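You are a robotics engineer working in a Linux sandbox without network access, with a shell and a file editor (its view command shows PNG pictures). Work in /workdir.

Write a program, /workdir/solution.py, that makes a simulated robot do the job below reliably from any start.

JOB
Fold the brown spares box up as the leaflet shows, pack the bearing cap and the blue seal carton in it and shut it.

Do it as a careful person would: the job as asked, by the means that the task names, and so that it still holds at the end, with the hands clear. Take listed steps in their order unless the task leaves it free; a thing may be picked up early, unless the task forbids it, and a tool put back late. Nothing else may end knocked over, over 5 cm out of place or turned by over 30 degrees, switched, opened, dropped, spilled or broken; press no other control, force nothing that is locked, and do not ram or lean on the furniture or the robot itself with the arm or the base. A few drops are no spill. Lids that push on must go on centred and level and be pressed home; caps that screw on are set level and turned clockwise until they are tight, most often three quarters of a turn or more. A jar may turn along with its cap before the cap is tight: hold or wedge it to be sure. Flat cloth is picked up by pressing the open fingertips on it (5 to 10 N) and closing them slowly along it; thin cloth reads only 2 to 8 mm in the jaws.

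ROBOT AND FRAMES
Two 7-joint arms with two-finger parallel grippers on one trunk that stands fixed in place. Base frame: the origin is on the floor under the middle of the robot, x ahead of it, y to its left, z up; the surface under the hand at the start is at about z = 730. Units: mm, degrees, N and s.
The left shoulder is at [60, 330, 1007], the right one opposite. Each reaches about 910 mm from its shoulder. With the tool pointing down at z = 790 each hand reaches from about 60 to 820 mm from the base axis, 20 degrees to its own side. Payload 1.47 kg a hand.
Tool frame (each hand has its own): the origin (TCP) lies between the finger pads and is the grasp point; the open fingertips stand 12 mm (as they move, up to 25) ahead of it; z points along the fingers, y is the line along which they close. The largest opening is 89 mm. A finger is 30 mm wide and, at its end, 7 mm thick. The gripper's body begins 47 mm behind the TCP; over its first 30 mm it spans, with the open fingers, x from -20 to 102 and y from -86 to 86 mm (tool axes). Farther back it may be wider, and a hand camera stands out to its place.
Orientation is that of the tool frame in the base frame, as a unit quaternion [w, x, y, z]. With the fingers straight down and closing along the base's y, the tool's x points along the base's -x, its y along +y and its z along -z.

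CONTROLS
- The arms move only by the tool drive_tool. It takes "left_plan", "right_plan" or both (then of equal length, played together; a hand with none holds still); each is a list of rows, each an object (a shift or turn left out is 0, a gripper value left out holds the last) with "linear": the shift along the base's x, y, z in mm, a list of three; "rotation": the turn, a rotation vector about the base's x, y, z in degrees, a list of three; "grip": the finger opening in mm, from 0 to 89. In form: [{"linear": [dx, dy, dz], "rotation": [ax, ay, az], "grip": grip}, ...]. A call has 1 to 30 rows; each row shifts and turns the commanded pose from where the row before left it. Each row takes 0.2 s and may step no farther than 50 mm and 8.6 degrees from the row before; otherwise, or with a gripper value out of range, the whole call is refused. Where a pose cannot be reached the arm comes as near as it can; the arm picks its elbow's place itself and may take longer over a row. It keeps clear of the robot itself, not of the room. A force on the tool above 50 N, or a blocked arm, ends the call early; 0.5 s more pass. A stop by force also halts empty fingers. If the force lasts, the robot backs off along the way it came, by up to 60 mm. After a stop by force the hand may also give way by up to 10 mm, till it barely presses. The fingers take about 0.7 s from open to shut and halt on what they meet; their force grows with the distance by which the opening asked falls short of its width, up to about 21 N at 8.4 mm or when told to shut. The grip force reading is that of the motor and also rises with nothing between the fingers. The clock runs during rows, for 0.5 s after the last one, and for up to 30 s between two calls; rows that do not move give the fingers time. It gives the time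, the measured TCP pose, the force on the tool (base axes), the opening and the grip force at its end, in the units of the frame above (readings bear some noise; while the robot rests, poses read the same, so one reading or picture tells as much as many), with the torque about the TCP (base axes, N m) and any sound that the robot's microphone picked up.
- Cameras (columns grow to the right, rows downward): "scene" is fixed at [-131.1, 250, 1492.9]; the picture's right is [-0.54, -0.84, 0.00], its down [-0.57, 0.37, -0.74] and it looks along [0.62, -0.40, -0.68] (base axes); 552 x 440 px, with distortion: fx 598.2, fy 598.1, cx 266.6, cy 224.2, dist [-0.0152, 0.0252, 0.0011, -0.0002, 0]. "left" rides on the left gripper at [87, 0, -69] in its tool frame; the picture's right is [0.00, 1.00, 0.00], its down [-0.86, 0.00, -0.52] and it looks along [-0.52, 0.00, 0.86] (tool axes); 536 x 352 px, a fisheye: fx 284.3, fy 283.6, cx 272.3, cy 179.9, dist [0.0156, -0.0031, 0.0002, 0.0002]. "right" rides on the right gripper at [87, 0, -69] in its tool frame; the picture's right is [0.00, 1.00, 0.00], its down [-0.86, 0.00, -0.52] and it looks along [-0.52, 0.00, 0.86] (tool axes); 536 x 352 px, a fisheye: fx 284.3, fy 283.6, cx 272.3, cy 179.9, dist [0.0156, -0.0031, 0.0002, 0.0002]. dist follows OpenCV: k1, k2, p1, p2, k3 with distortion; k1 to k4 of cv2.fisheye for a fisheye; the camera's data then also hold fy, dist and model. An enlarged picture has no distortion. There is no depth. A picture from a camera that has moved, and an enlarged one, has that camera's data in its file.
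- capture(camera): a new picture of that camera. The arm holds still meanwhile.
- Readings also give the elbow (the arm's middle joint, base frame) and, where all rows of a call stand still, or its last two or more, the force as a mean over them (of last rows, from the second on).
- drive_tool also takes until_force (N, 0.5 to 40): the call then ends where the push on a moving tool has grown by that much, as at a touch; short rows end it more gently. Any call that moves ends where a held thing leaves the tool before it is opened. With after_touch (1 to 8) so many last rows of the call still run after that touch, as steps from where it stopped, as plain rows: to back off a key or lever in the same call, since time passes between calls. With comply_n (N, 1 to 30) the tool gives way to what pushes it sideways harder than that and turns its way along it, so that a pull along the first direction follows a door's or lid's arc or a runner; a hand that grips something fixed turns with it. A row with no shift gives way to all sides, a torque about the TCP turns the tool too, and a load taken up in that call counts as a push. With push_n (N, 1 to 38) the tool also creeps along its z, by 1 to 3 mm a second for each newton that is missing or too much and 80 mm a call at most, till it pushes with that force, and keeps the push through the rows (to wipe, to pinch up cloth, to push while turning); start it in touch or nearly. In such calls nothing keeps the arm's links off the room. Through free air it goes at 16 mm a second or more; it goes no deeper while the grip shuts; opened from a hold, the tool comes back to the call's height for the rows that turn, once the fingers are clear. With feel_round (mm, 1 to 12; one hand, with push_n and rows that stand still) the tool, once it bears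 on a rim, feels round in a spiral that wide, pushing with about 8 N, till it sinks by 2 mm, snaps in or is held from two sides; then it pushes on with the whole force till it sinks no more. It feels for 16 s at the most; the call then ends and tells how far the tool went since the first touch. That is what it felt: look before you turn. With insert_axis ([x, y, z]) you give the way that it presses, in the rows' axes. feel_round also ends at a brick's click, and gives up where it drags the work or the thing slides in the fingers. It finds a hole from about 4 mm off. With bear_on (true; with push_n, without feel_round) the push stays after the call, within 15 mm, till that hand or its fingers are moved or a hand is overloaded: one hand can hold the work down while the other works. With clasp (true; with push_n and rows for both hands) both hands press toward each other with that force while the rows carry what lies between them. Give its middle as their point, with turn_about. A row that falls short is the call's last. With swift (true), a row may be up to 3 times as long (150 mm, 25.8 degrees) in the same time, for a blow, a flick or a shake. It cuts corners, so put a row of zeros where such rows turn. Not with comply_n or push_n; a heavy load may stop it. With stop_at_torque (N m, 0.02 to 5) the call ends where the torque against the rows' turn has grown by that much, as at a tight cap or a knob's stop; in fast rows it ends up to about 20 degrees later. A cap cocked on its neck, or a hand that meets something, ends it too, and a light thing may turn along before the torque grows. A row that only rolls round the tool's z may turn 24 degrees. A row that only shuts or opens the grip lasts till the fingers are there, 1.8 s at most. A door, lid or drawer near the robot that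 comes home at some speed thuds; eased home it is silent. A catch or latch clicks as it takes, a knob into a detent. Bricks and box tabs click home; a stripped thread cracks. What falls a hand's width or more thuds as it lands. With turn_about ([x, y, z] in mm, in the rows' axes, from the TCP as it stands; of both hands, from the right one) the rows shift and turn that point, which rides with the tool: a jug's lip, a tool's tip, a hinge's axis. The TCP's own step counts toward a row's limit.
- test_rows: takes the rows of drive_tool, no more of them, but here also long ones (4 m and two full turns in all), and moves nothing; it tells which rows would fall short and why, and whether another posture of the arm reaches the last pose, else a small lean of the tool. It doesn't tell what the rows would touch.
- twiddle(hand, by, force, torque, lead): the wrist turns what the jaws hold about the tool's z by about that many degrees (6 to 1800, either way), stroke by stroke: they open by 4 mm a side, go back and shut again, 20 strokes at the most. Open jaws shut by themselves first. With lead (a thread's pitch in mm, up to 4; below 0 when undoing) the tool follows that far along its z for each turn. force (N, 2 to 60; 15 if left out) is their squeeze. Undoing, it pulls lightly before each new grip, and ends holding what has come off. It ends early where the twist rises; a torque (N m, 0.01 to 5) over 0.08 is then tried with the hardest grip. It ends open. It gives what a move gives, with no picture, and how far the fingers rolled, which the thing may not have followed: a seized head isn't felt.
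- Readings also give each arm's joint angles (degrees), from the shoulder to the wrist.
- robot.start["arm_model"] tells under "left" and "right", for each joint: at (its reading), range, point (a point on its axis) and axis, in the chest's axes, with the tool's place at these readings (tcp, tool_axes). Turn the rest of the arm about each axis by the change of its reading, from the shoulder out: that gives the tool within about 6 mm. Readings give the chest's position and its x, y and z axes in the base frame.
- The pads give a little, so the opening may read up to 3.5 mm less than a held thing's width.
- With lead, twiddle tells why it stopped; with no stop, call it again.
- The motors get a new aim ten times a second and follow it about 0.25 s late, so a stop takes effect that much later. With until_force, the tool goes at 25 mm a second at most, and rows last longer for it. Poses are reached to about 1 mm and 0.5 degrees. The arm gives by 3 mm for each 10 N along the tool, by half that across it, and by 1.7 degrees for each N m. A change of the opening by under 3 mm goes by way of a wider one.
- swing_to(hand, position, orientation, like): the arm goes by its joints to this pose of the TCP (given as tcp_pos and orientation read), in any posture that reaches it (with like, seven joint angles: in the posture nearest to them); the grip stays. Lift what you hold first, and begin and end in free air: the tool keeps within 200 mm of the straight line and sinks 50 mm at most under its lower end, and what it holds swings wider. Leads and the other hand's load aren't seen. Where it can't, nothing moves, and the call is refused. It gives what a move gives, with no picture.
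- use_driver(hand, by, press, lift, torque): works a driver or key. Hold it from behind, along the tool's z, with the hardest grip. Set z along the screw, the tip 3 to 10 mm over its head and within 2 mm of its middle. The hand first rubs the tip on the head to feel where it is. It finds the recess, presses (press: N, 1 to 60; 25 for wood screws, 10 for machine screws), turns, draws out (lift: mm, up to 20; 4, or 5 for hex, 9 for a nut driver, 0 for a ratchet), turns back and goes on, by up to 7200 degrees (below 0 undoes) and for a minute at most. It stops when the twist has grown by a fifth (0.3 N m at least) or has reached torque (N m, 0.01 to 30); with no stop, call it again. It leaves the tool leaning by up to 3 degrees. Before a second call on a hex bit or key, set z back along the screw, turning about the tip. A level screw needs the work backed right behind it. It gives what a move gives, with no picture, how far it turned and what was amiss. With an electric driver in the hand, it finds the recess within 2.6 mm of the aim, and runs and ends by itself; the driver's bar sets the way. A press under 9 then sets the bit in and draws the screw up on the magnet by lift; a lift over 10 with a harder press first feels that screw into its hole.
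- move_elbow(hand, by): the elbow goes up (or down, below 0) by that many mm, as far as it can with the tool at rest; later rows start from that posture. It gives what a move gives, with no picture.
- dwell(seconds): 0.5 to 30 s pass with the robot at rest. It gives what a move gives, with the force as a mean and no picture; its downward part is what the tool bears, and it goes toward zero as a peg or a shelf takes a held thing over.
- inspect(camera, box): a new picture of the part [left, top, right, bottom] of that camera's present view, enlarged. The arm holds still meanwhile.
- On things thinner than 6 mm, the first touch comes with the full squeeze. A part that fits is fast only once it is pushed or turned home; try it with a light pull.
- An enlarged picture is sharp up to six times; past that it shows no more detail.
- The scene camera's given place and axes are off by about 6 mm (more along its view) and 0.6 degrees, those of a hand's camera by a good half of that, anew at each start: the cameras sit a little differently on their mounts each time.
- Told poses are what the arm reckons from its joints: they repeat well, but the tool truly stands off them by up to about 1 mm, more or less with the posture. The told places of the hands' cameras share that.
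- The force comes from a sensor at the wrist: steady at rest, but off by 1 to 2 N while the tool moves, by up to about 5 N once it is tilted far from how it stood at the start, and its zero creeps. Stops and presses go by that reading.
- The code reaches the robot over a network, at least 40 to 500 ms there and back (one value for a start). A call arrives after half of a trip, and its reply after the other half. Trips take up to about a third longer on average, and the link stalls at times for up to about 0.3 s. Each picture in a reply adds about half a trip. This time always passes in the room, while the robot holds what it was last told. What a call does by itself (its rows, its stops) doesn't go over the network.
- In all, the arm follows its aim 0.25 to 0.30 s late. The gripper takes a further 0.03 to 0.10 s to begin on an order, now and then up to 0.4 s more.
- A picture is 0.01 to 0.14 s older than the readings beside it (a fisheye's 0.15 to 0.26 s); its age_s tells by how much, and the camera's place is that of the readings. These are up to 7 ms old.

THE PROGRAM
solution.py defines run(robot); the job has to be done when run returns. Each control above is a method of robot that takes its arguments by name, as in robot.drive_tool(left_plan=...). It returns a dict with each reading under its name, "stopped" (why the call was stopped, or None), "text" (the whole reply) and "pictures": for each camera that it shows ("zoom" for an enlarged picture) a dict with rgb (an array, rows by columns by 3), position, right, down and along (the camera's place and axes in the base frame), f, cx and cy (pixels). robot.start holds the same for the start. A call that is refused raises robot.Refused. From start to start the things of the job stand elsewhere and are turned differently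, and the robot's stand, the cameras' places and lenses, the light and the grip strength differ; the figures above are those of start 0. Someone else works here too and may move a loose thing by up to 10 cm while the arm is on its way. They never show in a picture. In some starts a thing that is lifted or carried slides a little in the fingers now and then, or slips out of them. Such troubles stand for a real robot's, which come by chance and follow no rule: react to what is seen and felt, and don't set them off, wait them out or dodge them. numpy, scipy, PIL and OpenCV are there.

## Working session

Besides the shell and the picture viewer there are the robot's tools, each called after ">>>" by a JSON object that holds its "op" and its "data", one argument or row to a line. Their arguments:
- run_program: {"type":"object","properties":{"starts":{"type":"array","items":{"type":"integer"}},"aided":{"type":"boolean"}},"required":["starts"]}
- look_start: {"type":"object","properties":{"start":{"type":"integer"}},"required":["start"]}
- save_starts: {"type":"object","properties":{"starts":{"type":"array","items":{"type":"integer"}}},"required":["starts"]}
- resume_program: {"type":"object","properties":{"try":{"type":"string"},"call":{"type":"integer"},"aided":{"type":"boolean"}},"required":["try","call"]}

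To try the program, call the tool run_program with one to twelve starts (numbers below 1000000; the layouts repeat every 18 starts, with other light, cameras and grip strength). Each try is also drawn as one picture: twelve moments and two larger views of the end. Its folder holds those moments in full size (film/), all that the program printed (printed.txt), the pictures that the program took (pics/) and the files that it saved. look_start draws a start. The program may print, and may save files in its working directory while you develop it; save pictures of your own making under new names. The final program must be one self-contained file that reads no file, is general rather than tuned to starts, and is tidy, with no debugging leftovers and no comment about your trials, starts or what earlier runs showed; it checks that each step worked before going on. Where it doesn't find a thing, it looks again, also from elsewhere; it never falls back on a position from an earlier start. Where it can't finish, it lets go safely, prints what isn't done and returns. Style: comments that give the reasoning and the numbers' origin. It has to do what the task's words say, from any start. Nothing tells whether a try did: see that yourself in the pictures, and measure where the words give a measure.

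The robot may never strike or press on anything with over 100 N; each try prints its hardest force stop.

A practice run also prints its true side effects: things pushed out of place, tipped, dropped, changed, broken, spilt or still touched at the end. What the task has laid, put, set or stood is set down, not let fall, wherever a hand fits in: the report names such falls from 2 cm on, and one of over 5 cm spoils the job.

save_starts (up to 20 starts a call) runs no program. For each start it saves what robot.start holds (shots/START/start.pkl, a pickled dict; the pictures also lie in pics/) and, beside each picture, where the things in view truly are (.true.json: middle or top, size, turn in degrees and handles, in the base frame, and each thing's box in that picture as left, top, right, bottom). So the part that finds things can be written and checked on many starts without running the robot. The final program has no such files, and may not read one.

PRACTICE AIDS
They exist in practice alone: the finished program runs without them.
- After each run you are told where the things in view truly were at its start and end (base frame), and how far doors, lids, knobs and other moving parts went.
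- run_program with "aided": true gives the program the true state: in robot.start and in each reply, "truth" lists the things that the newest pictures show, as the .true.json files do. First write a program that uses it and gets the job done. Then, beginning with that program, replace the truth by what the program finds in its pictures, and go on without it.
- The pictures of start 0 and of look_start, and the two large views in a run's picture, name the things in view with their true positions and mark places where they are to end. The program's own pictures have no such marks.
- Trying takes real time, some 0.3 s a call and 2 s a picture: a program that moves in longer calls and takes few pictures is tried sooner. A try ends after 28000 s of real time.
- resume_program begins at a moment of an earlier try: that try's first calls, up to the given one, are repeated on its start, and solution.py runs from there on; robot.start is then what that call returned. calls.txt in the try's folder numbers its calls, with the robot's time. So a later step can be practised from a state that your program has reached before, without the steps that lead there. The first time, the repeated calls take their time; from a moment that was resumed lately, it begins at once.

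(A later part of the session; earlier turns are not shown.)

View /workdir/tmp/a.png

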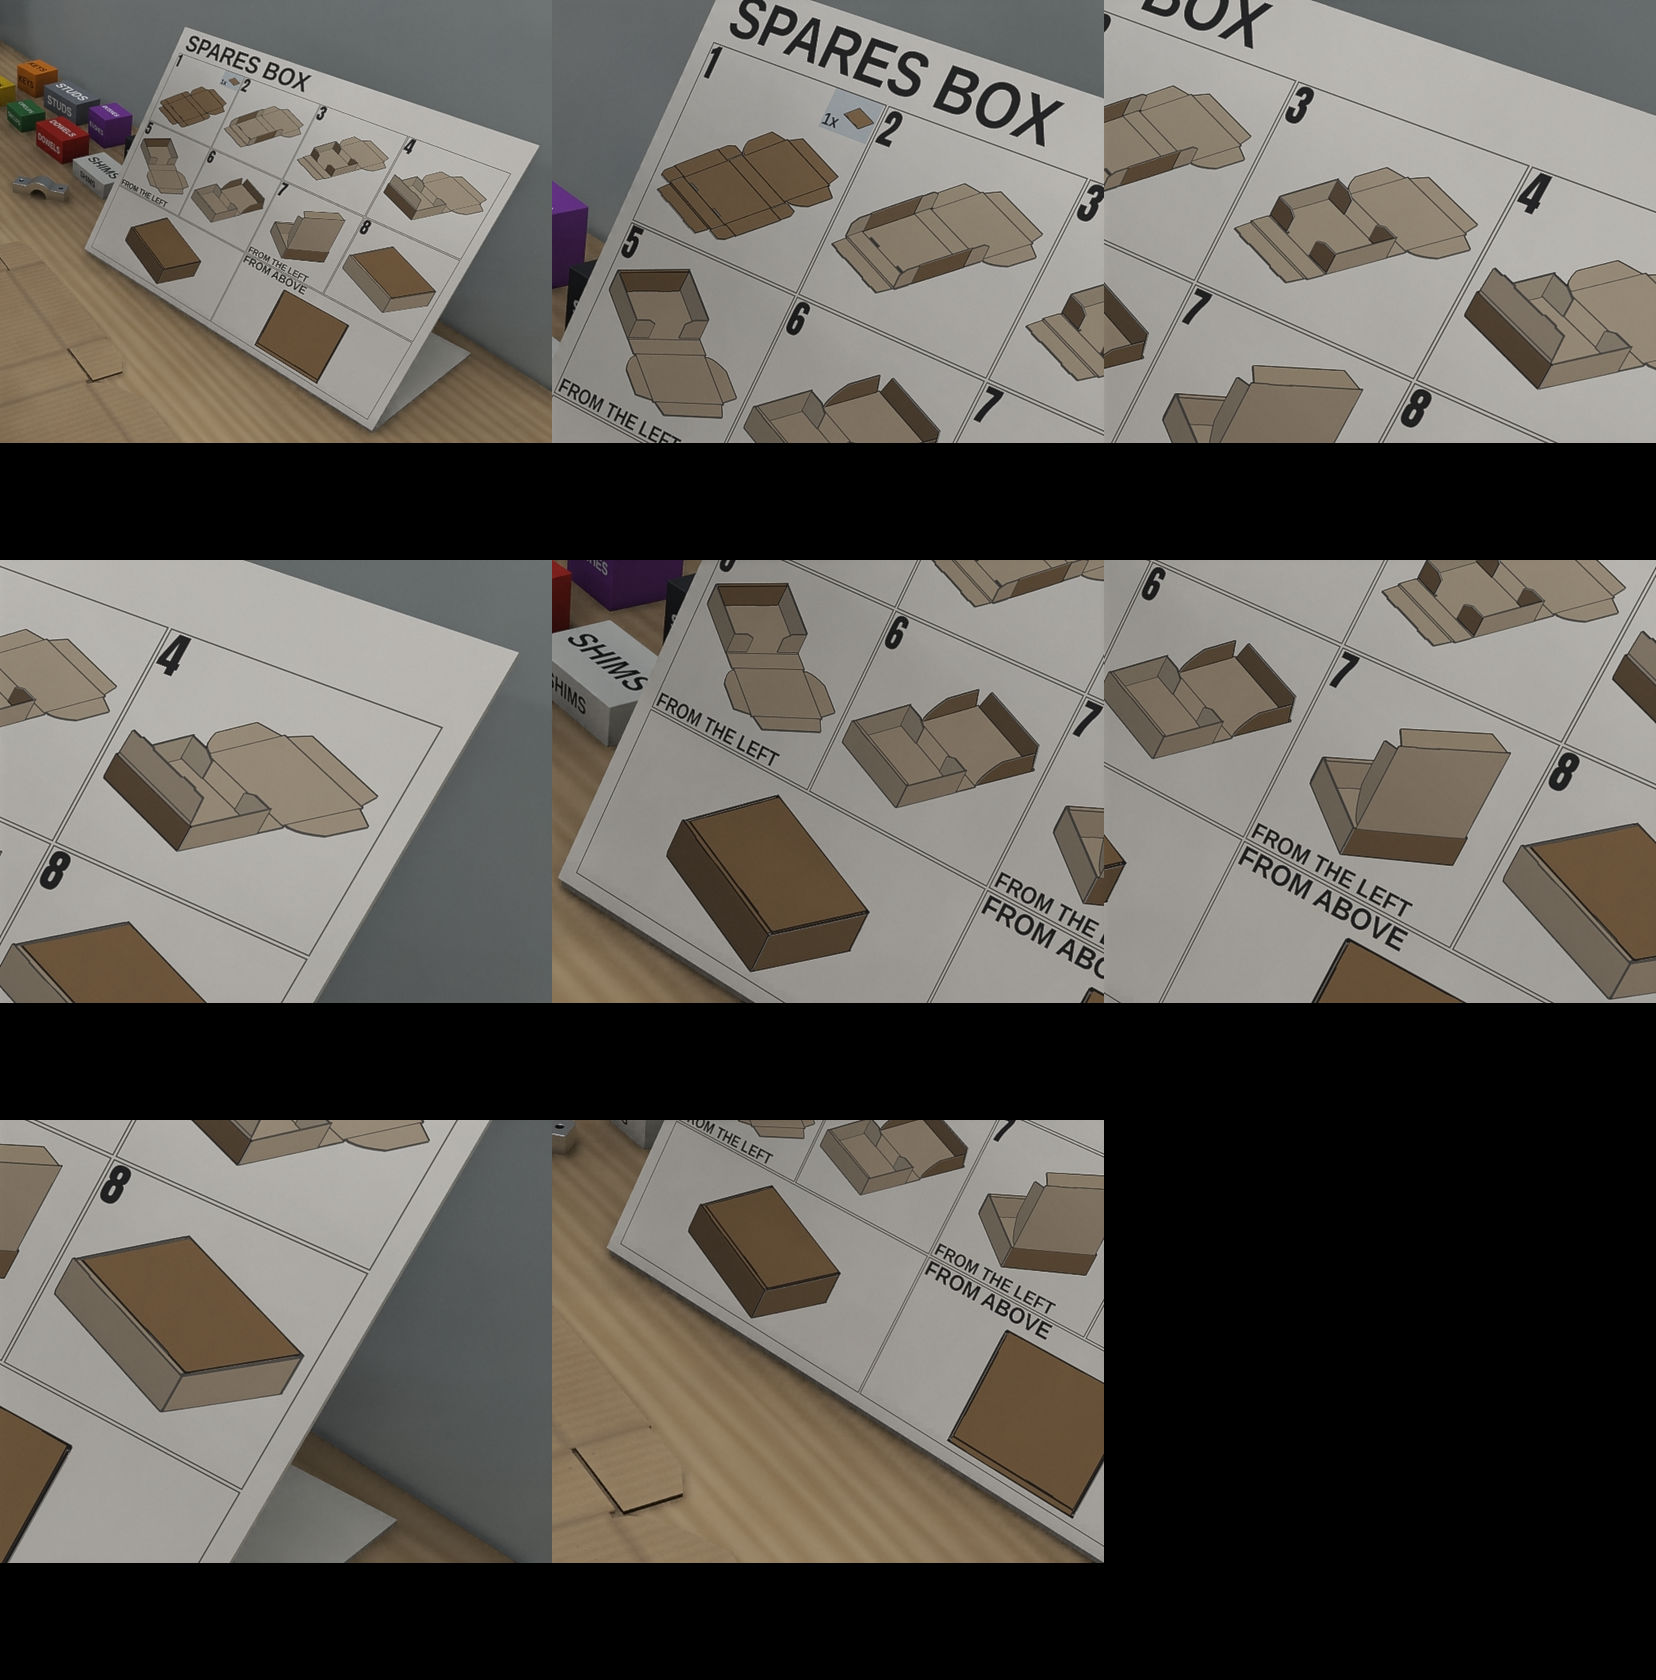

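```bash
cd /workdir; mkdir -p dev; cat > dev/geo0.py <<'EOF'
import json, numpy as np, collections
acc=collections.defaultdict(list)
for s in range(18):
    d={}
    for c in ['scene','left','right']:
        for t in json.load(open(f'/workdir/shots/{s}/pics/000_{c}.true.json'))['things']: d[t['name']]=t
    P={n:np.array(t['pivot']) for n,t in d.items() if 'pivot' in t}
    a=np.radians(d['brown spares box']['yaw']+180); c=np.array(d['brown spares box']['centre'])
    # refine yaw from the far pivots
    far=[n for n in ('brown spares box lid flap','brown spares box lid') if n in P]
    if far and 'brown spares box inner wall' in P:
        v=P['brown spares box inner wall']-P[far[0]]; a=np.arctan2(v[1],v[0])-np.pi/2
    R=np.array([[np.cos(a),-np.sin(a),0],[np.sin(a),np.cos(a),0],[0,0,1]])
    for n,t in d.items():
        if 'pivot' in t:
            acc[n].append(np.r_[(np.array(t['pivot'])-c)@R,(np.array(t['centre'])-c)@R,(np.array(t.get('handles',[c])[0])-c)@R, np.array(t['axis'])@R])
np.set_printoptions(precision=1,suppress=True,linewidth=200)
for n,v in acc.items(): print(f'{n[17:]:18s}',len(v),np.mean(v,0),np.std(v,0)[:2])
EOF
python3 dev/geo0.py
cat > dev/lib.py <<'EOF'
import numpy as np, time, pickle
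from scipy.spatial.transform import Rotation as Rot
np.set_printoptions(precision=1,suppress=True,linewidth=200)
def unit(v):
    v=np.asarray(v,float); return v/np.linalg.norm(v)
def q2R(q): return Rot.from_quat([q[1],q[2],q[3],q[0]]).as_matrix()
def R2q(R):
    x,y,z,w=Rot.from_matrix(R).as_quat(); return [w,x,y,z]
def rot(axis,deg): return Rot.from_rotvec(unit(axis)*np.radians(deg)).as_matrix()
def Rx(d): return rot([1,0,0],d)
def Ry(d): return rot([0,1,0],d)
def Rz(d): return rot([0,0,1],d)
DOWN=np.diag([-1.,1,-1])
def rv(R): return np.degrees(Rot.from_matrix(R).as_rotvec())
class Bot:
    def __init__(s,robot):
        s.r=robot; s.last=robot.start; s.truth={}
        s.note(robot.start)
    def note(s,r):
        if 'left_tcp_pos' in r: s.last=r
        for t in r.get('truth') or []: s.truth[t['name'].replace('brown spares box ','')]=t
        return r
    def pose(s,h): return np.array(s.last[h+'_tcp_pos'],float), q2R(s.last[h+'_orientation'])
    def force(s,h): return np.array(s.last[h+'_force'],float)
    def rows(s,h,wps,step=40,turn=8):
        p,R=s.pose(h); out=[]
        for w in wps:
            p1,R1=np.asarray(w[0],float),w[1]
            g=w[2] if len(w)>2 else None
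            d=p1-p; a=rv(R1@R.T)
            n=max(1,int(np.ceil(max(np.linalg.norm(d)/step,np.linalg.norm(a)/turn))))
            for i in range(n):
                row={'linear':(d/n).tolist(),'rotation':(a/n).tolist()}
                if g is not None: row['grip']=float(g)
                out.append(row)
            p,R=p1,R1
        return out
    def go(s,left=None,right=None,step=40,turn=8,**kw):
        pl={}
        if left is not None: pl['left_plan']=s.rows('left',left,step,turn)
        if right is not None: pl['right_plan']=s.rows('right',right,step,turn)
        n=max(len(v) for v in pl.values())
        for v in pl.values(): v+= [{'linear':[0,0,0]}]*(n-len(v))
        for i in range(0,n,30):
            r=s.note(s.r.drive_tool(**{k:v[i:i+30] for k,v in pl.items()},**kw))
            if r['stopped']: print('  STOPPED',r['stopped']); break
        return r
    def cap(s,c): return s.note(s.r.capture(camera=c))['pictures'][c]
    def zoom(s,c,box): return s.note(s.r.inspect(camera=c,box=[int(b) for b in box]))['pictures']['zoom']
    def boxframe(s):
        d=s.truth; t=d['brown spares box']; a=t['yaw']+180
        return np.array([t['centre'][0],t['centre'][1],730.]),Rz(a)
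    def angles(s):
        return {n:t['now'] for n,t in s.truth.items() if 'now' in t}
def project(pic,P):
    P=np.asarray(P,float); d=P-np.asarray(pic['position'])
    x=d@np.asarray(pic['right']); y=d@np.asarray(pic['down']); z=d@np.asarray(pic['along'])
    fx=pic['f']; fy=pic.get('fy',fx); m=pic.get('model')
    if m=='fisheye':
        r=np.hypot(x,y); th=np.arctan2(r,z); k=pic['dist']; t2=th*th
        s=th*(1+t2*(k[0]+t2*(k[1]+t2*(k[2]+t2*k[3]))))/np.maximum(r,1e-9); a,b=x*s,y*s
    else:
        z=np.maximum(z,1e-3); a,b=x/z,y/z
        if m=='radial':
            k1,k2,p1,p2,k3=pic['dist']; r2=a*a+b*b; s=1+r2*(k1+r2*(k2+r2*k3))
            a,b=a*s+2*p1*a*b+p2*(r2+2*a*a), b*s+p1*(r2+2*b*b)+2*p2*a*b
    return np.stack([fx*a+pic['cx'],fy*b+pic['cy']],-1)
def loadpic(path):
    import json
    from PIL import Image
    p=json.load(open(path[:-4]+'.json')); p={k:(np.array(v) if isinstance(v,list) else v) for k,v in p.items()}
    p['rgb']=np.array(Image.open(path).convert('RGB')); return p
EOF
cat > solution.py <<'EOF'
import sys; sys.path.insert(0,'/workdir/dev')
from lib import *
def run(robot):
    b=Bot(robot); c,B=b.boxframe(); t=time.time()
    print(c,B)
    b.go(left=[([400,330,1000],DOWN)])
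    R=B@Ry(31)@DOWN
    for y in [130,0,-130,-260]:
        for x in [-70,70]:
            cam=c+B@[x,y,260]
            r=b.go(right=[(cam-R@[87,0,-69],R)])
            p=b.zoom('right',[136,60,400,240]); print(p['position'],p['along'],p['f'],time.time()-t)
    # the gripper from several sides
    for g in (0,30,60,89):
        b.go(left=[([520,60,900],DOWN,g)],right=[(np.array([520,-200,930]),Rx(60)@Rz(90)@DOWN)])
        robot.dwell(seconds=1)
        b.cap('right'); b.zoom('right',[180,60,360,240])
    print(time.time()-t)
EOF
```

```text
back wall          18 [   0.2  -86.6   -0.1    0.2 -112.2    0.     0.     0.     0.    -1.    -0.     0. ] [0.4 0.3]
lid                18 [   0.2 -137.5    0.     0.2 -219.2    0.     0.     0.     0.    -1.    -0.     0. ] [0.5 0.3]
left back ear      17 [ 127.9  -83.1   -0.1  127.2 -111.4    0.   117.1 -133.5    0.    -1.    -0.     0. ] [0.4 0.4]
left lid wing      13 [  97.3 -219.1    0.   117.  -222.5    0.   132.2 -234.1    0.     0.    -1.     0. ] [0.5 0.5]
right back ear     15 [-127.6  -83.2    0.  -126.7 -111.8    0.  -122.6 -133.7    0.    -1.    -0.     0. ] [0.4 0.3]
right lid wing     15 [ -96.7 -219.4    0.  -116.6 -222.5    0.  -131.7 -234.4    0.    -0.     1.     0. ] [0.6 0.4]
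lid flap           8 [   0.2 -300.6    0.     0.3 -321.7    0.     0.6 -335.6    0.    -1.     0.     0. ] [0.4 0.4]
left side          17 [101.5   0.1   0.  127.2   0.4   0.    0.    0.    0.    0.   -1.    0. ] [0.3 0.4]
right side         16 [-101.5   -0.1    0.  -127.1    0.1    0.     0.     0.     0.    -0.     1.     0. ] [0.3 0.3]
inner wall         16 [  0.1 144.4   0.   -0.1 169.6   0.   -0.  186.9  -0.1   1.    0.    0. ] [0.5 0.4]
front wall         14 [  0.   86.6   0.   -0.2 112.5   0.    0.    0.    0.    1.    0.    0. ] [0.4 0.4]
wall top           17 [  0.1 137.8   0.    0.  141.3   0.    0.    0.    0.    1.    0.    0. ] [0.5 0.4]
right front ear    7 [-127.9   83.2    0.  -127.1  112.3    0.  -122.9  135.3    0.     1.     0.     0. ] [0.6 0.6]
left front ear     9 [128.   83.2   0.  126.9 112.6   0.  116.7 135.3   0.    1.    0.    0. ] [0.3 0.6]
```

>>> {"op": "run_program", "data": {
  "starts": [14],
  "aided": true
}}

```text
start 14: the program ran to its end; ended at 39 s after 33 calls; force stops 0; side effects: none; picture: runs/003_start14/film.png
truly, at the start (base frame, mm): brown spares box middle [493.0, -146.0, 731.0], turned 175.0 degrees; bearing cap middle [739.0, 85.0, 742.0], turned 129.0 degrees; brown spares box inside top [493.0, -147.0, 733.0], turned 175.0 degrees; blue seal carton middle [572.0, 98.0, 741.0], turned -179.0 degrees; brown spares box inner wall middle [508.0, 23.0, 731.0], turned to -0.0 degrees (shut 90.0, open 0.0); brown spares box right back ear middle [357.0, -246.0, 731.0], turned to 0.0 degrees (shut 90.0, open 0.0); brown spares box right side middle [367.0, -135.0, 731.0], turned to 0.0 degrees (shut 90.0, open 0.0); brown spares box back wall middle [484.0, -258.0, 731.0], turned to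 -0.0 degrees (shut 90.0, open 0.0); brown spares box wall top middle [506.0, -5.0, 731.0], turned to -0.0 degrees (shut 90.0, open 0.0); brown spares box right front ear middle [377.0, -23.0, 731.0], turned to -0.0 degrees (shut 90.0, open 0.0); brown spares box front wall middle [503.0, -34.0, 731.0], turned to -0.0 degrees (shut 90.0, open 0.0); brown spares box right lid wing middle [358.0, -357.0, 731.0], turned to 0.0 degrees (shut 90.0, open 0.0); brown spares box lid middle [474.0, -364.0, 731.0], turned to 0.0 degrees (shut 90.0, open 0.0); brown spares box left back ear middle [610.0, -268.0, 731.0], turned to 0.0 degrees (shut 90.0, open 0.0); brown spares box left side middle [620.0, -157.0, 731.0], turned to 0.0 degrees (shut 90.0, open 0.0); gauge caddy middle [490.0, 445.0, 748.0], turned -90.0 degrees
truly, at the end (base frame, mm): brown spares box middle [493.0, -146.0, 731.0], turned 175.0 degrees; bearing cap middle [739.0, 85.0, 742.0], turned 129.0 degrees; brown spares box inside top [493.0, -147.0, 733.0], turned 175.0 degrees; blue seal carton middle [572.0, 98.0, 741.0], turned -179.0 degrees; brown spares box inner wall middle [508.0, 23.0, 731.0], turned to -0.0 degrees (shut 90.0, open 0.0); brown spares box wall top middle [506.0, -5.0, 731.0], turned to -0.0 degrees (shut 90.0, open 0.0); brown spares box front wall middle [503.0, -34.0, 731.0], turned to -0.0 degrees (shut 90.0, open 0.0); brown spares box left back ear middle [610.0, -268.0, 731.0], turned to 0.0 degrees (shut 90.0, open 0.0); brown spares box back wall middle [484.0, -258.0, 731.0], turned to -0.0 degrees (shut 90.0, open 0.0); brown spares box left lid wing middle [590.0, -378.0, 731.0], turned to 0.0 degrees (shut 90.0, open 0.0); brown spares box lid middle [474.0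, -364.0, 731.0], turned to 0.0 degrees (shut 90.0, open 0.0); brown spares box left front ear middle [630.0, -45.0, 731.0], turned to -0.0 degrees (shut 90.0, open 0.0); brown spares box right front ear middle [377.0, -23.0, 731.0], turned to -0.0 degrees (shut 90.0, open 0.0); brown spares box left side middle [620.0, -157.0, 731.0], turned to 0.0 degrees (shut 90.0, open 0.0); brown spares box lid flap middle [465.0, -466.0, 731.0], turned to 0.0 degrees (shut 90.0, open 0.0); brown spares box right back ear middle [357.0, -246.0, 731.0], turned to 0.0 degrees (shut 90.0, open 0.0)
truly, parts that move: brown spares box inner wall turns from 90 (shut) to 0 (open) degrees: -0 at the start, -0 to -0 on the way, -0 at the end; brown spares box right back ear turns from 90 (shut) to 0 (open) degrees: 0 at the start, 0 to 0 on the way, 0 at the end; brown spares box right side turns from 90 (shut) to 0 (open) degrees: 0 at the start, 0 to 0 on the way, 0 at the end; brown spares box back wall turns from 90 (shut) to 0 (open) degrees: -0 at the start, -0 to -0 on the way, -0 at the end; brown spares box wall top turns from 90 (shut) to 0 (open) degrees: -0 at the start, -0 to -0 on the way, -0 at the end; brown spares box right front ear turns from 90 (shut) to 0 (open) degrees: -0 at the start, -0 to -0 on the way, -0 at the end; brown spares box front wall turns from 90 (shut) to 0 (open) degrees: -0 at the start, -0 to -0 on the way, -0 at the end; brown spares box right lid wing turns from 90 (shut) to 0 (open) degrees: 0 at the start, 0 to 0 on the way, 0 at the end
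[ 493. -146.  730.] [[ 1.   0.1  0. ]
 [-0.1  1.   0. ]
 [ 0.   0.   1. ]]
[435.2  -9.2 990.1] [ 0. -0. -1.] 502.8 3.7443387508392334
[532.6 -17.3 991.1] [ 0.  0. -1.] 502.8 6.719226360321045
[ 424.5 -140.3  990.5] [ 0.  0. -1.] 502.8 9.523134469985962
[ 563.5 -152.   991.3] [ 0.  0. -1.] 502.8 11.839921712875366
[ 412.  -267.6  991.3] [ 0. -0. -1.] 502.8 14.141737937927246
[ 552.1 -280.2  991.5] [ 0. -0. -1.] 502.8 16.356983184814453
[ 401.4 -397.4  991.5] [ 0. -0. -1.] 502.8 18.902235984802246
[ 539.5 -411.9  990.8] [ 0.  0. -1.] 502.8 21.64043116569519
40.29566812515259
```

```bash
cd /workdir; cat > dev/ortho.py <<'EOF'
import sys,glob,cv2
sys.path.insert(0,'/workdir/dev')
from lib import *
from PIL import Image
fs=sorted(glob.glob('runs/003_start14/pics/*zoom.png'))
c=np.array([493,-146.3,730.]);B=Rz(-5.0)
S=2.8
ys=np.arange(215,-365,-1/S); xs=np.arange(175,-175,-1/S)
X,Y=np.meshgrid(xs,ys,indexing='ij')
P=c+np.stack([X,Y,np.full_like(X,3)],-1)@B.T
acc=np.zeros(X.shape+(3,));W=np.zeros(X.shape)
for f in fs[:8]:
    p=loadpic(f); uv=project(p,P).astype(np.float32)
    im=cv2.remap(p['rgb'],uv[...,0],uv[...,1],cv2.INTER_CUBIC)
    h,w=p['rgb'].shape[:2]
    wt=np.clip(np.minimum(np.minimum(uv[...,0],w-1-uv[...,0]),np.minimum(uv[...,1],h-1-uv[...,1])),0,None)**6
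    acc+=im*wt[...,None];W+=wt
im=(acc/np.maximum(W,1e-9)[...,None])
im=np.clip((im-60)*1.8,0,255).astype(np.uint8)
for x in range(-150,151,50):
    i=int((175-x)*S); cv2.line(im,(0,i),(15,i),(255,0,0)); cv2.putText(im,str(x),(16,i),0,.4,(255,0,0))
for y in range(-350,201,50):
    j=int((215-y)*S); cv2.line(im,(j,0),(j,15),(255,0,0)); cv2.putText(im,str(y),(j,26),0,.4,(255,0,0))
Image.fromarray(im).save('tmp/a.png')
fs=sorted(glob.glob('runs/003_start14/pics/*.png'))[-8:]
Wd=Image.new('RGB',(536*4,352*2))
for i,f in enumerate(fs): Wd.paste(Image.open(f),(536*(i//2),352*(i%2)))
Wd.save('tmp/b.png')
EOF
python3 dev/ortho.py
```

```text
(no output)
```

View /workdir/tmp/a.png

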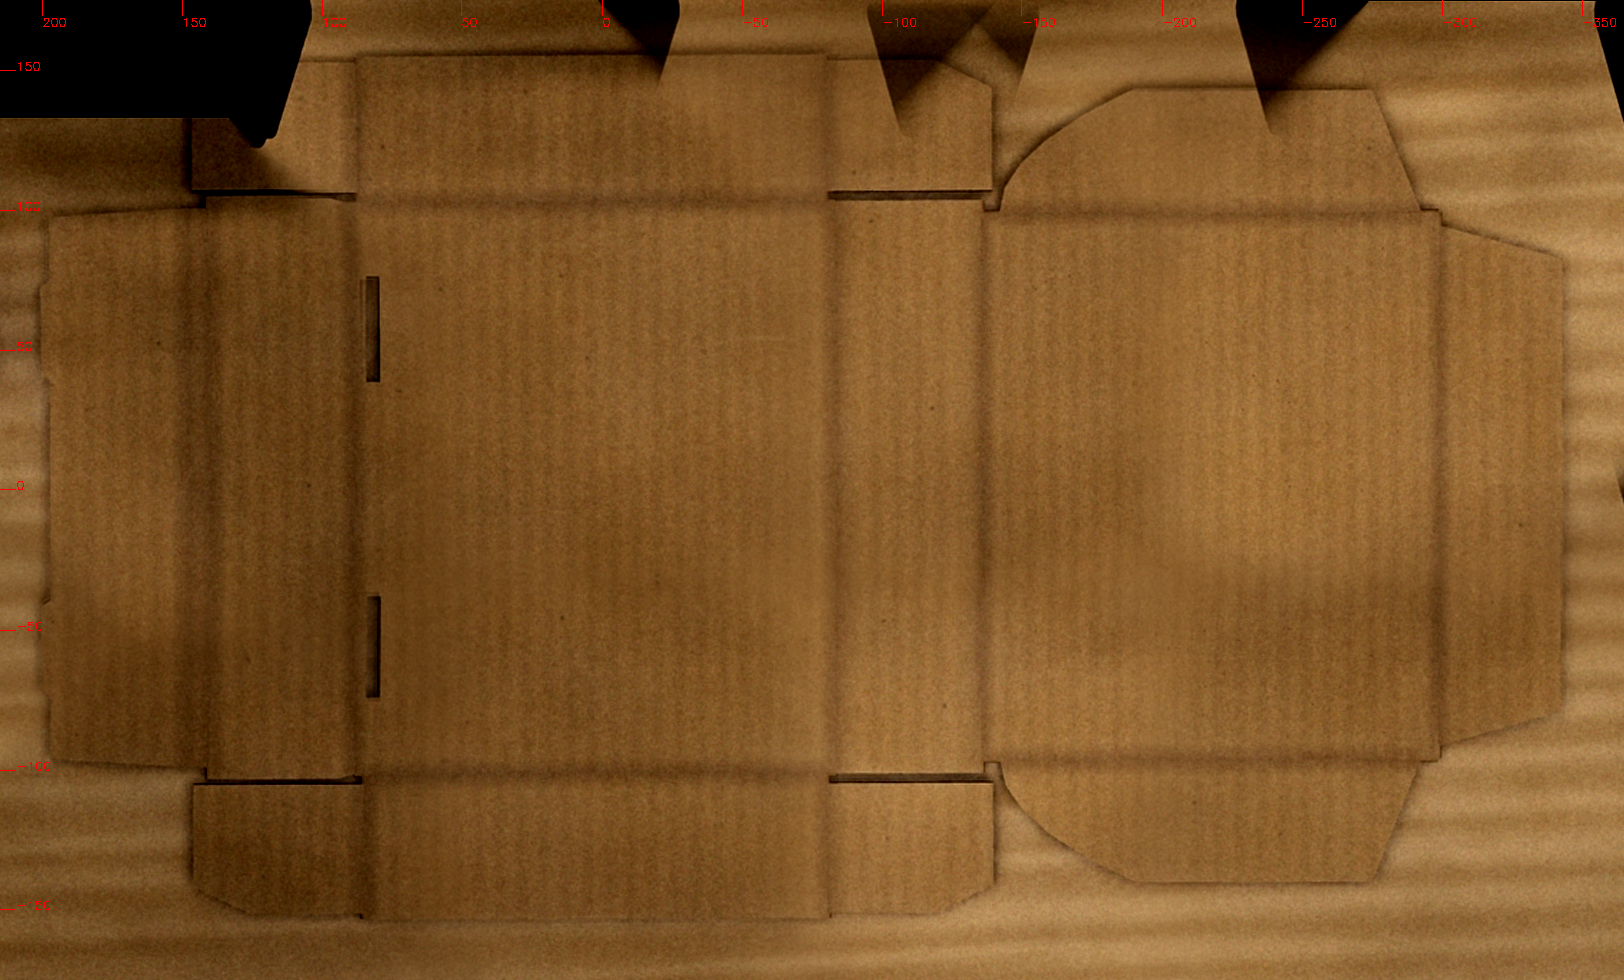

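View /workdir/tmp/b.png

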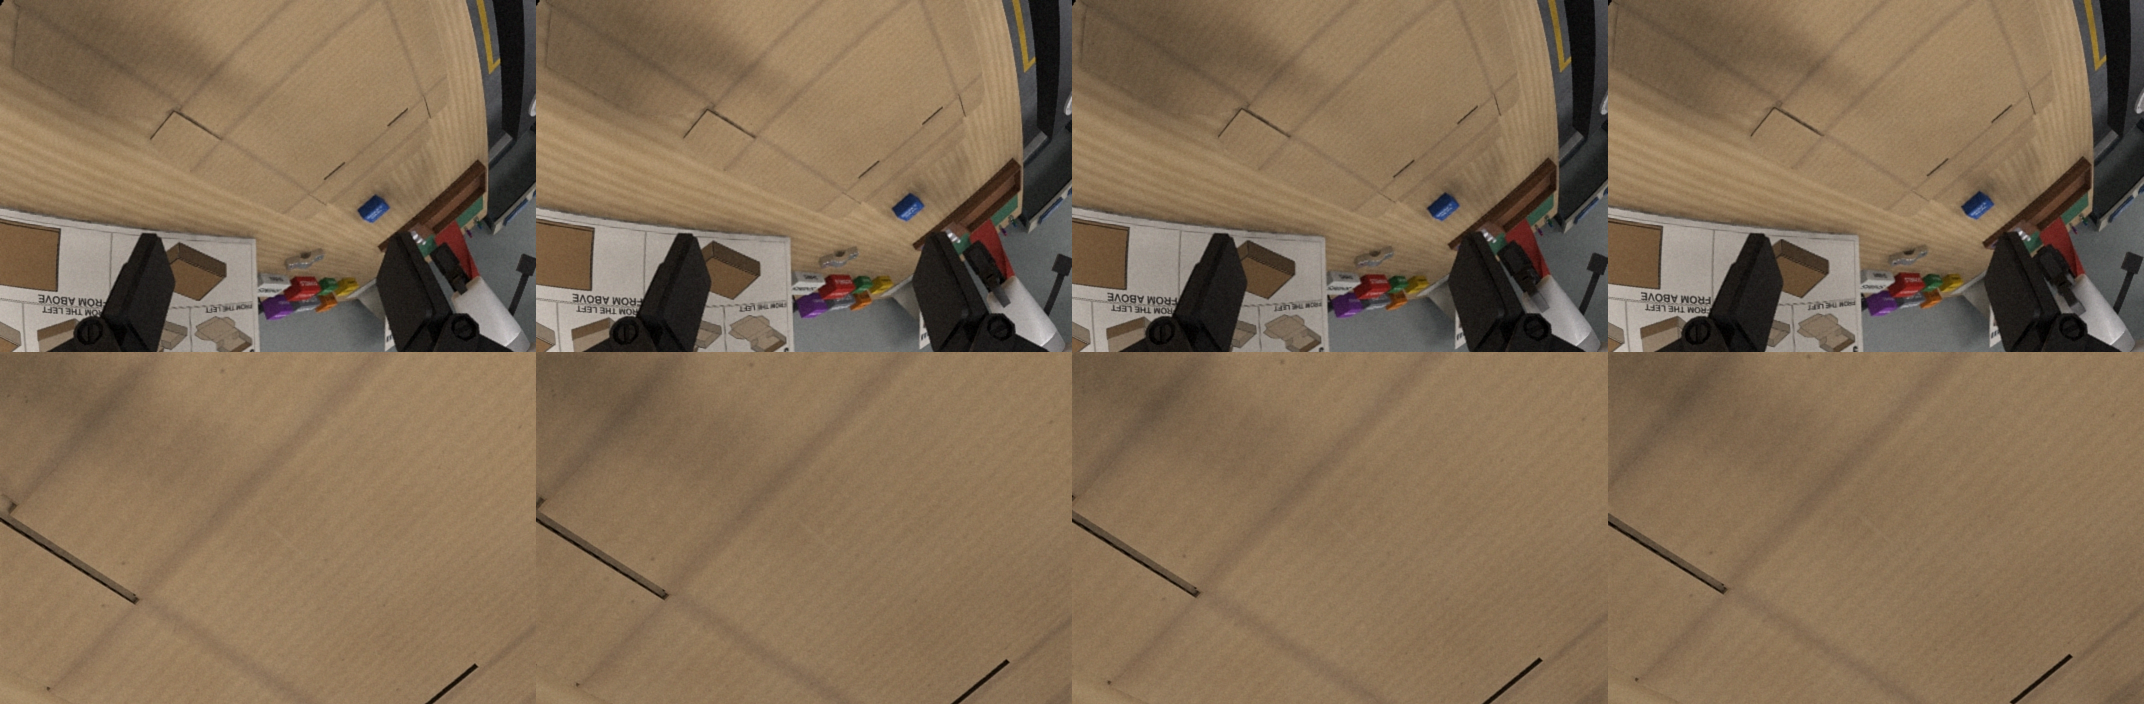

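```bash
cd /workdir; cat > solution.py <<'EOF'
import sys; sys.path.insert(0,'/workdir/dev')
from lib import *
def run(robot):
    b=Bot(robot); sc=robot.start['pictures']['scene']
    P=np.array([450,-330,960.])
    v=unit(P-sc['position'])
    z=unit(np.array([0,0,-1.])-v*(-v[2]))
    out=[]
    for name,x in (('front',v),('side',np.cross(z,v))):
        R=np.c_[x,np.cross(z,x),z]
        for g in ((0,30,60,89) if name=='front' else (0,89)):
            b.go(right=[(P,R,g)]); b.note(robot.dwell(seconds=1))
            p,Rm=b.pose('right')
            uv=project(sc,p-Rm[:,2]*40)
            pic=b.zoom('scene',[uv[0]-150,uv[1]-120,uv[0]+150,uv[1]+120])
            out.append((name,g,p,Rm,pic))
            if g in(0,89):
                uv=project(sc,p)
                pic=b.zoom('scene',[uv[0]-90,uv[1]-80,uv[0]+90,uv[1]+60])
                out.append((name,g,p,Rm,pic))
    pickle.dump(out,open('grip.pkl','wb'))
EOF
```

```text
(no output)
```

>>> {"op": "run_program", "data": {
  "starts": [14]
}}

```text
start 14: the program ran to its end; ended at 26 s after 22 calls; force stops 0; side effects: none; picture: runs/004_start14/film.png
truly, at the start (base frame, mm): brown spares box middle [493.0, -146.0, 731.0], turned 175.0 degrees; bearing cap middle [739.0, 85.0, 742.0], turned 129.0 degrees; brown spares box inside top [493.0, -147.0, 733.0], turned 175.0 degrees; blue seal carton middle [572.0, 98.0, 741.0], turned -179.0 degrees; brown spares box inner wall middle [508.0, 23.0, 731.0], turned to -0.0 degrees (shut 90.0, open 0.0); brown spares box right back ear middle [357.0, -246.0, 731.0], turned to 0.0 degrees (shut 90.0, open 0.0); brown spares box right side middle [367.0, -135.0, 731.0], turned to 0.0 degrees (shut 90.0, open 0.0); brown spares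 box back wall middle [484.0, -258.0, 731.0], turned to -0.0 degrees (shut 90.0, open 0.0); brown spares box wall top middle [506.0, -5.0, 731.0], turned to -0.0 degrees (shut 90.0, open 0.0); brown spares box right front ear middle [377.0, -23.0, 731.0], turned to -0.0 degrees (shut 90.0, open 0.0); brown spares box front wall middle [503.0, -34.0, 731.0], turned to -0.0 degrees (shut 90.0, open 0.0); brown spares box right lid wing middle [358.0, -357.0, 731.0], turned to 0.0 degrees (shut 90.0, open 0.0); brown spares box lid middle [474.0, -364.0, 731.0], turned to 0.0 degrees (shut 90.0, open 0.0); brown spares box left back ear middle [610.0, -268.0, 731.0], turned to 0.0 degrees (shut 90.0, open 0.0); brown spares box left side middle [620.0, -157.0, 731.0], turned to 0.0 degrees (shut 90.0, open 0.0); gauge caddy middle [490.0, 445.0, 748.0], turned -90.0 degrees
truly, at the end (base frame, mm): brown spares box middle [493.0, -146.0, 731.0], turned 175.0 degrees; bearing cap middle [739.0, 85.0, 742.0], turned 129.0 degrees; brown spares box inside top [493.0, -147.0, 733.0], turned 175.0 degrees; blue seal carton middle [572.0, 98.0, 741.0], turned -179.0 degrees; brown spares box lid middle [474.0, -364.0, 731.0], turned to 0.0 degrees (shut 90.0, open 0.0); brown spares box back wall middle [484.0, -258.0, 731.0], turned to -0.0 degrees (shut 90.0, open 0.0); brown spares box right lid wing middle [358.0, -357.0, 731.0], turned to 0.0 degrees (shut 90.0, open 0.0); brown spares box right back ear middle [357.0, -246.0, 731.0], turned to 0.0 degrees (shut 90.0, open 0.0); brown spares box lid flap middle [465.0, -466.0, 731.0], turned to 0.0 degrees (shut 90.0, open 0.0); brown spares box left lid wing middle [590.0, -378.0, 731.0], turned to 0.0 degrees (shut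 90.0, open 0.0); brown spares box left back ear middle [610.0, -268.0, 731.0], turned to 0.0 degrees (shut 90.0, open 0.0); brown spares box right side middle [367.0, -135.0, 731.0], turned to 0.0 degrees (shut 90.0, open 0.0); brown spares box inner wall middle [508.0, 23.0, 731.0], turned to -0.0 degrees (shut 90.0, open 0.0); brown spares box left side middle [620.0, -157.0, 731.0], turned to 0.0 degrees (shut 90.0, open 0.0); brown spares box wall top middle [506.0, -5.0, 731.0], turned to -0.0 degrees (shut 90.0, open 0.0); brown spares box right front ear middle [377.0, -23.0, 731.0], turned to -0.0 degrees (shut 90.0, open 0.0)
truly, parts that move: brown spares box inner wall turns from 90 (shut) to 0 (open) degrees: -0 at the start, -0 to -0 on the way, -0 at the end; brown spares box right back ear turns from 90 (shut) to 0 (open) degrees: 0 at the start, 0 to 0 on the way, 0 at the end; brown spares box right side turns from 90 (shut) to 0 (open) degrees: 0 at the start, 0 to 0 on the way, 0 at the end; brown spares box back wall turns from 90 (shut) to 0 (open) degrees: -0 at the start, -0 to -0 on the way, -0 at the end; brown spares box wall top turns from 90 (shut) to 0 (open) degrees: -0 at the start, -0 to -0 on the way, -0 at the end; brown spares box right front ear turns from 90 (shut) to 0 (open) degrees: -0 at the start, -0 to -0 on the way, -0 at the end; brown spares box front wall turns from 90 (shut) to 0 (open) degrees: -0 at the start, -0 to -0 on the way, -0 at the end; brown spares box right lid wing turns from 90 (shut) to 0 (open) degrees: 0 at the start, 0 to 0 on the way, 0 at the end
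```

```bash
cd /workdir; cat > dev/grip.py <<'EOF'
import sys,glob,cv2
sys.path.insert(0,'/workdir/dev')
from lib import *
from PIL import Image
out=pickle.load(open('runs/004_start14/grip.pkl','rb'))
ims=[]
for name,g,p,R,pic in out:
    S=2.6 if pic['f']<2000 else 4.0
    n=520
    u=(np.arange(n)-n/2)/S; v=(np.arange(n)-n)/S+40
    U,V=np.meshgrid(u,v)
    L=np.stack([0*U,U,V],-1) if name=='front' else np.stack([U+20,0*U,V],-1)
    uv=project(pic,p+L@R.T).astype(np.float32)
    im=cv2.remap(pic['rgb'],uv[...,0],uv[...,1],cv2.INTER_CUBIC)
    im=(255*(im/255)**.55).astype(np.uint8)
    for t in range(-160,101,20):
        i=int((t-40)*S+n); j=int((t-(20 if name!='front' else 0))*S+n/2)
        cv2.line(im,(0,i),(n,i),(255,0,0) if t==0 else (0,160,0)); cv2.putText(im,str(t),(0,i),0,.4,(255,0,0))
        cv2.line(im,(j,0),(j,n),(255,0,0) if t==0 else (0,160,0)); cv2.putText(im,str(t),(j,12),0,.4,(255,0,0))
    cv2.putText(im,f'{name} {g}',(40,40),0,.7,(0,0,255),2)
    ims.append(im)
ims+= [ims[0]*0]*(12-len(ims))
Image.fromarray(np.vstack([np.hstack(ims[i:i+3]) for i in (0,3)])).save('tmp/a.png')
Image.fromarray(np.vstack([np.hstack(ims[i:i+2]) for i in (6,8)])).save('tmp/b.png')
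EOF
python3 dev/grip.py
```

```text
(no output)
```

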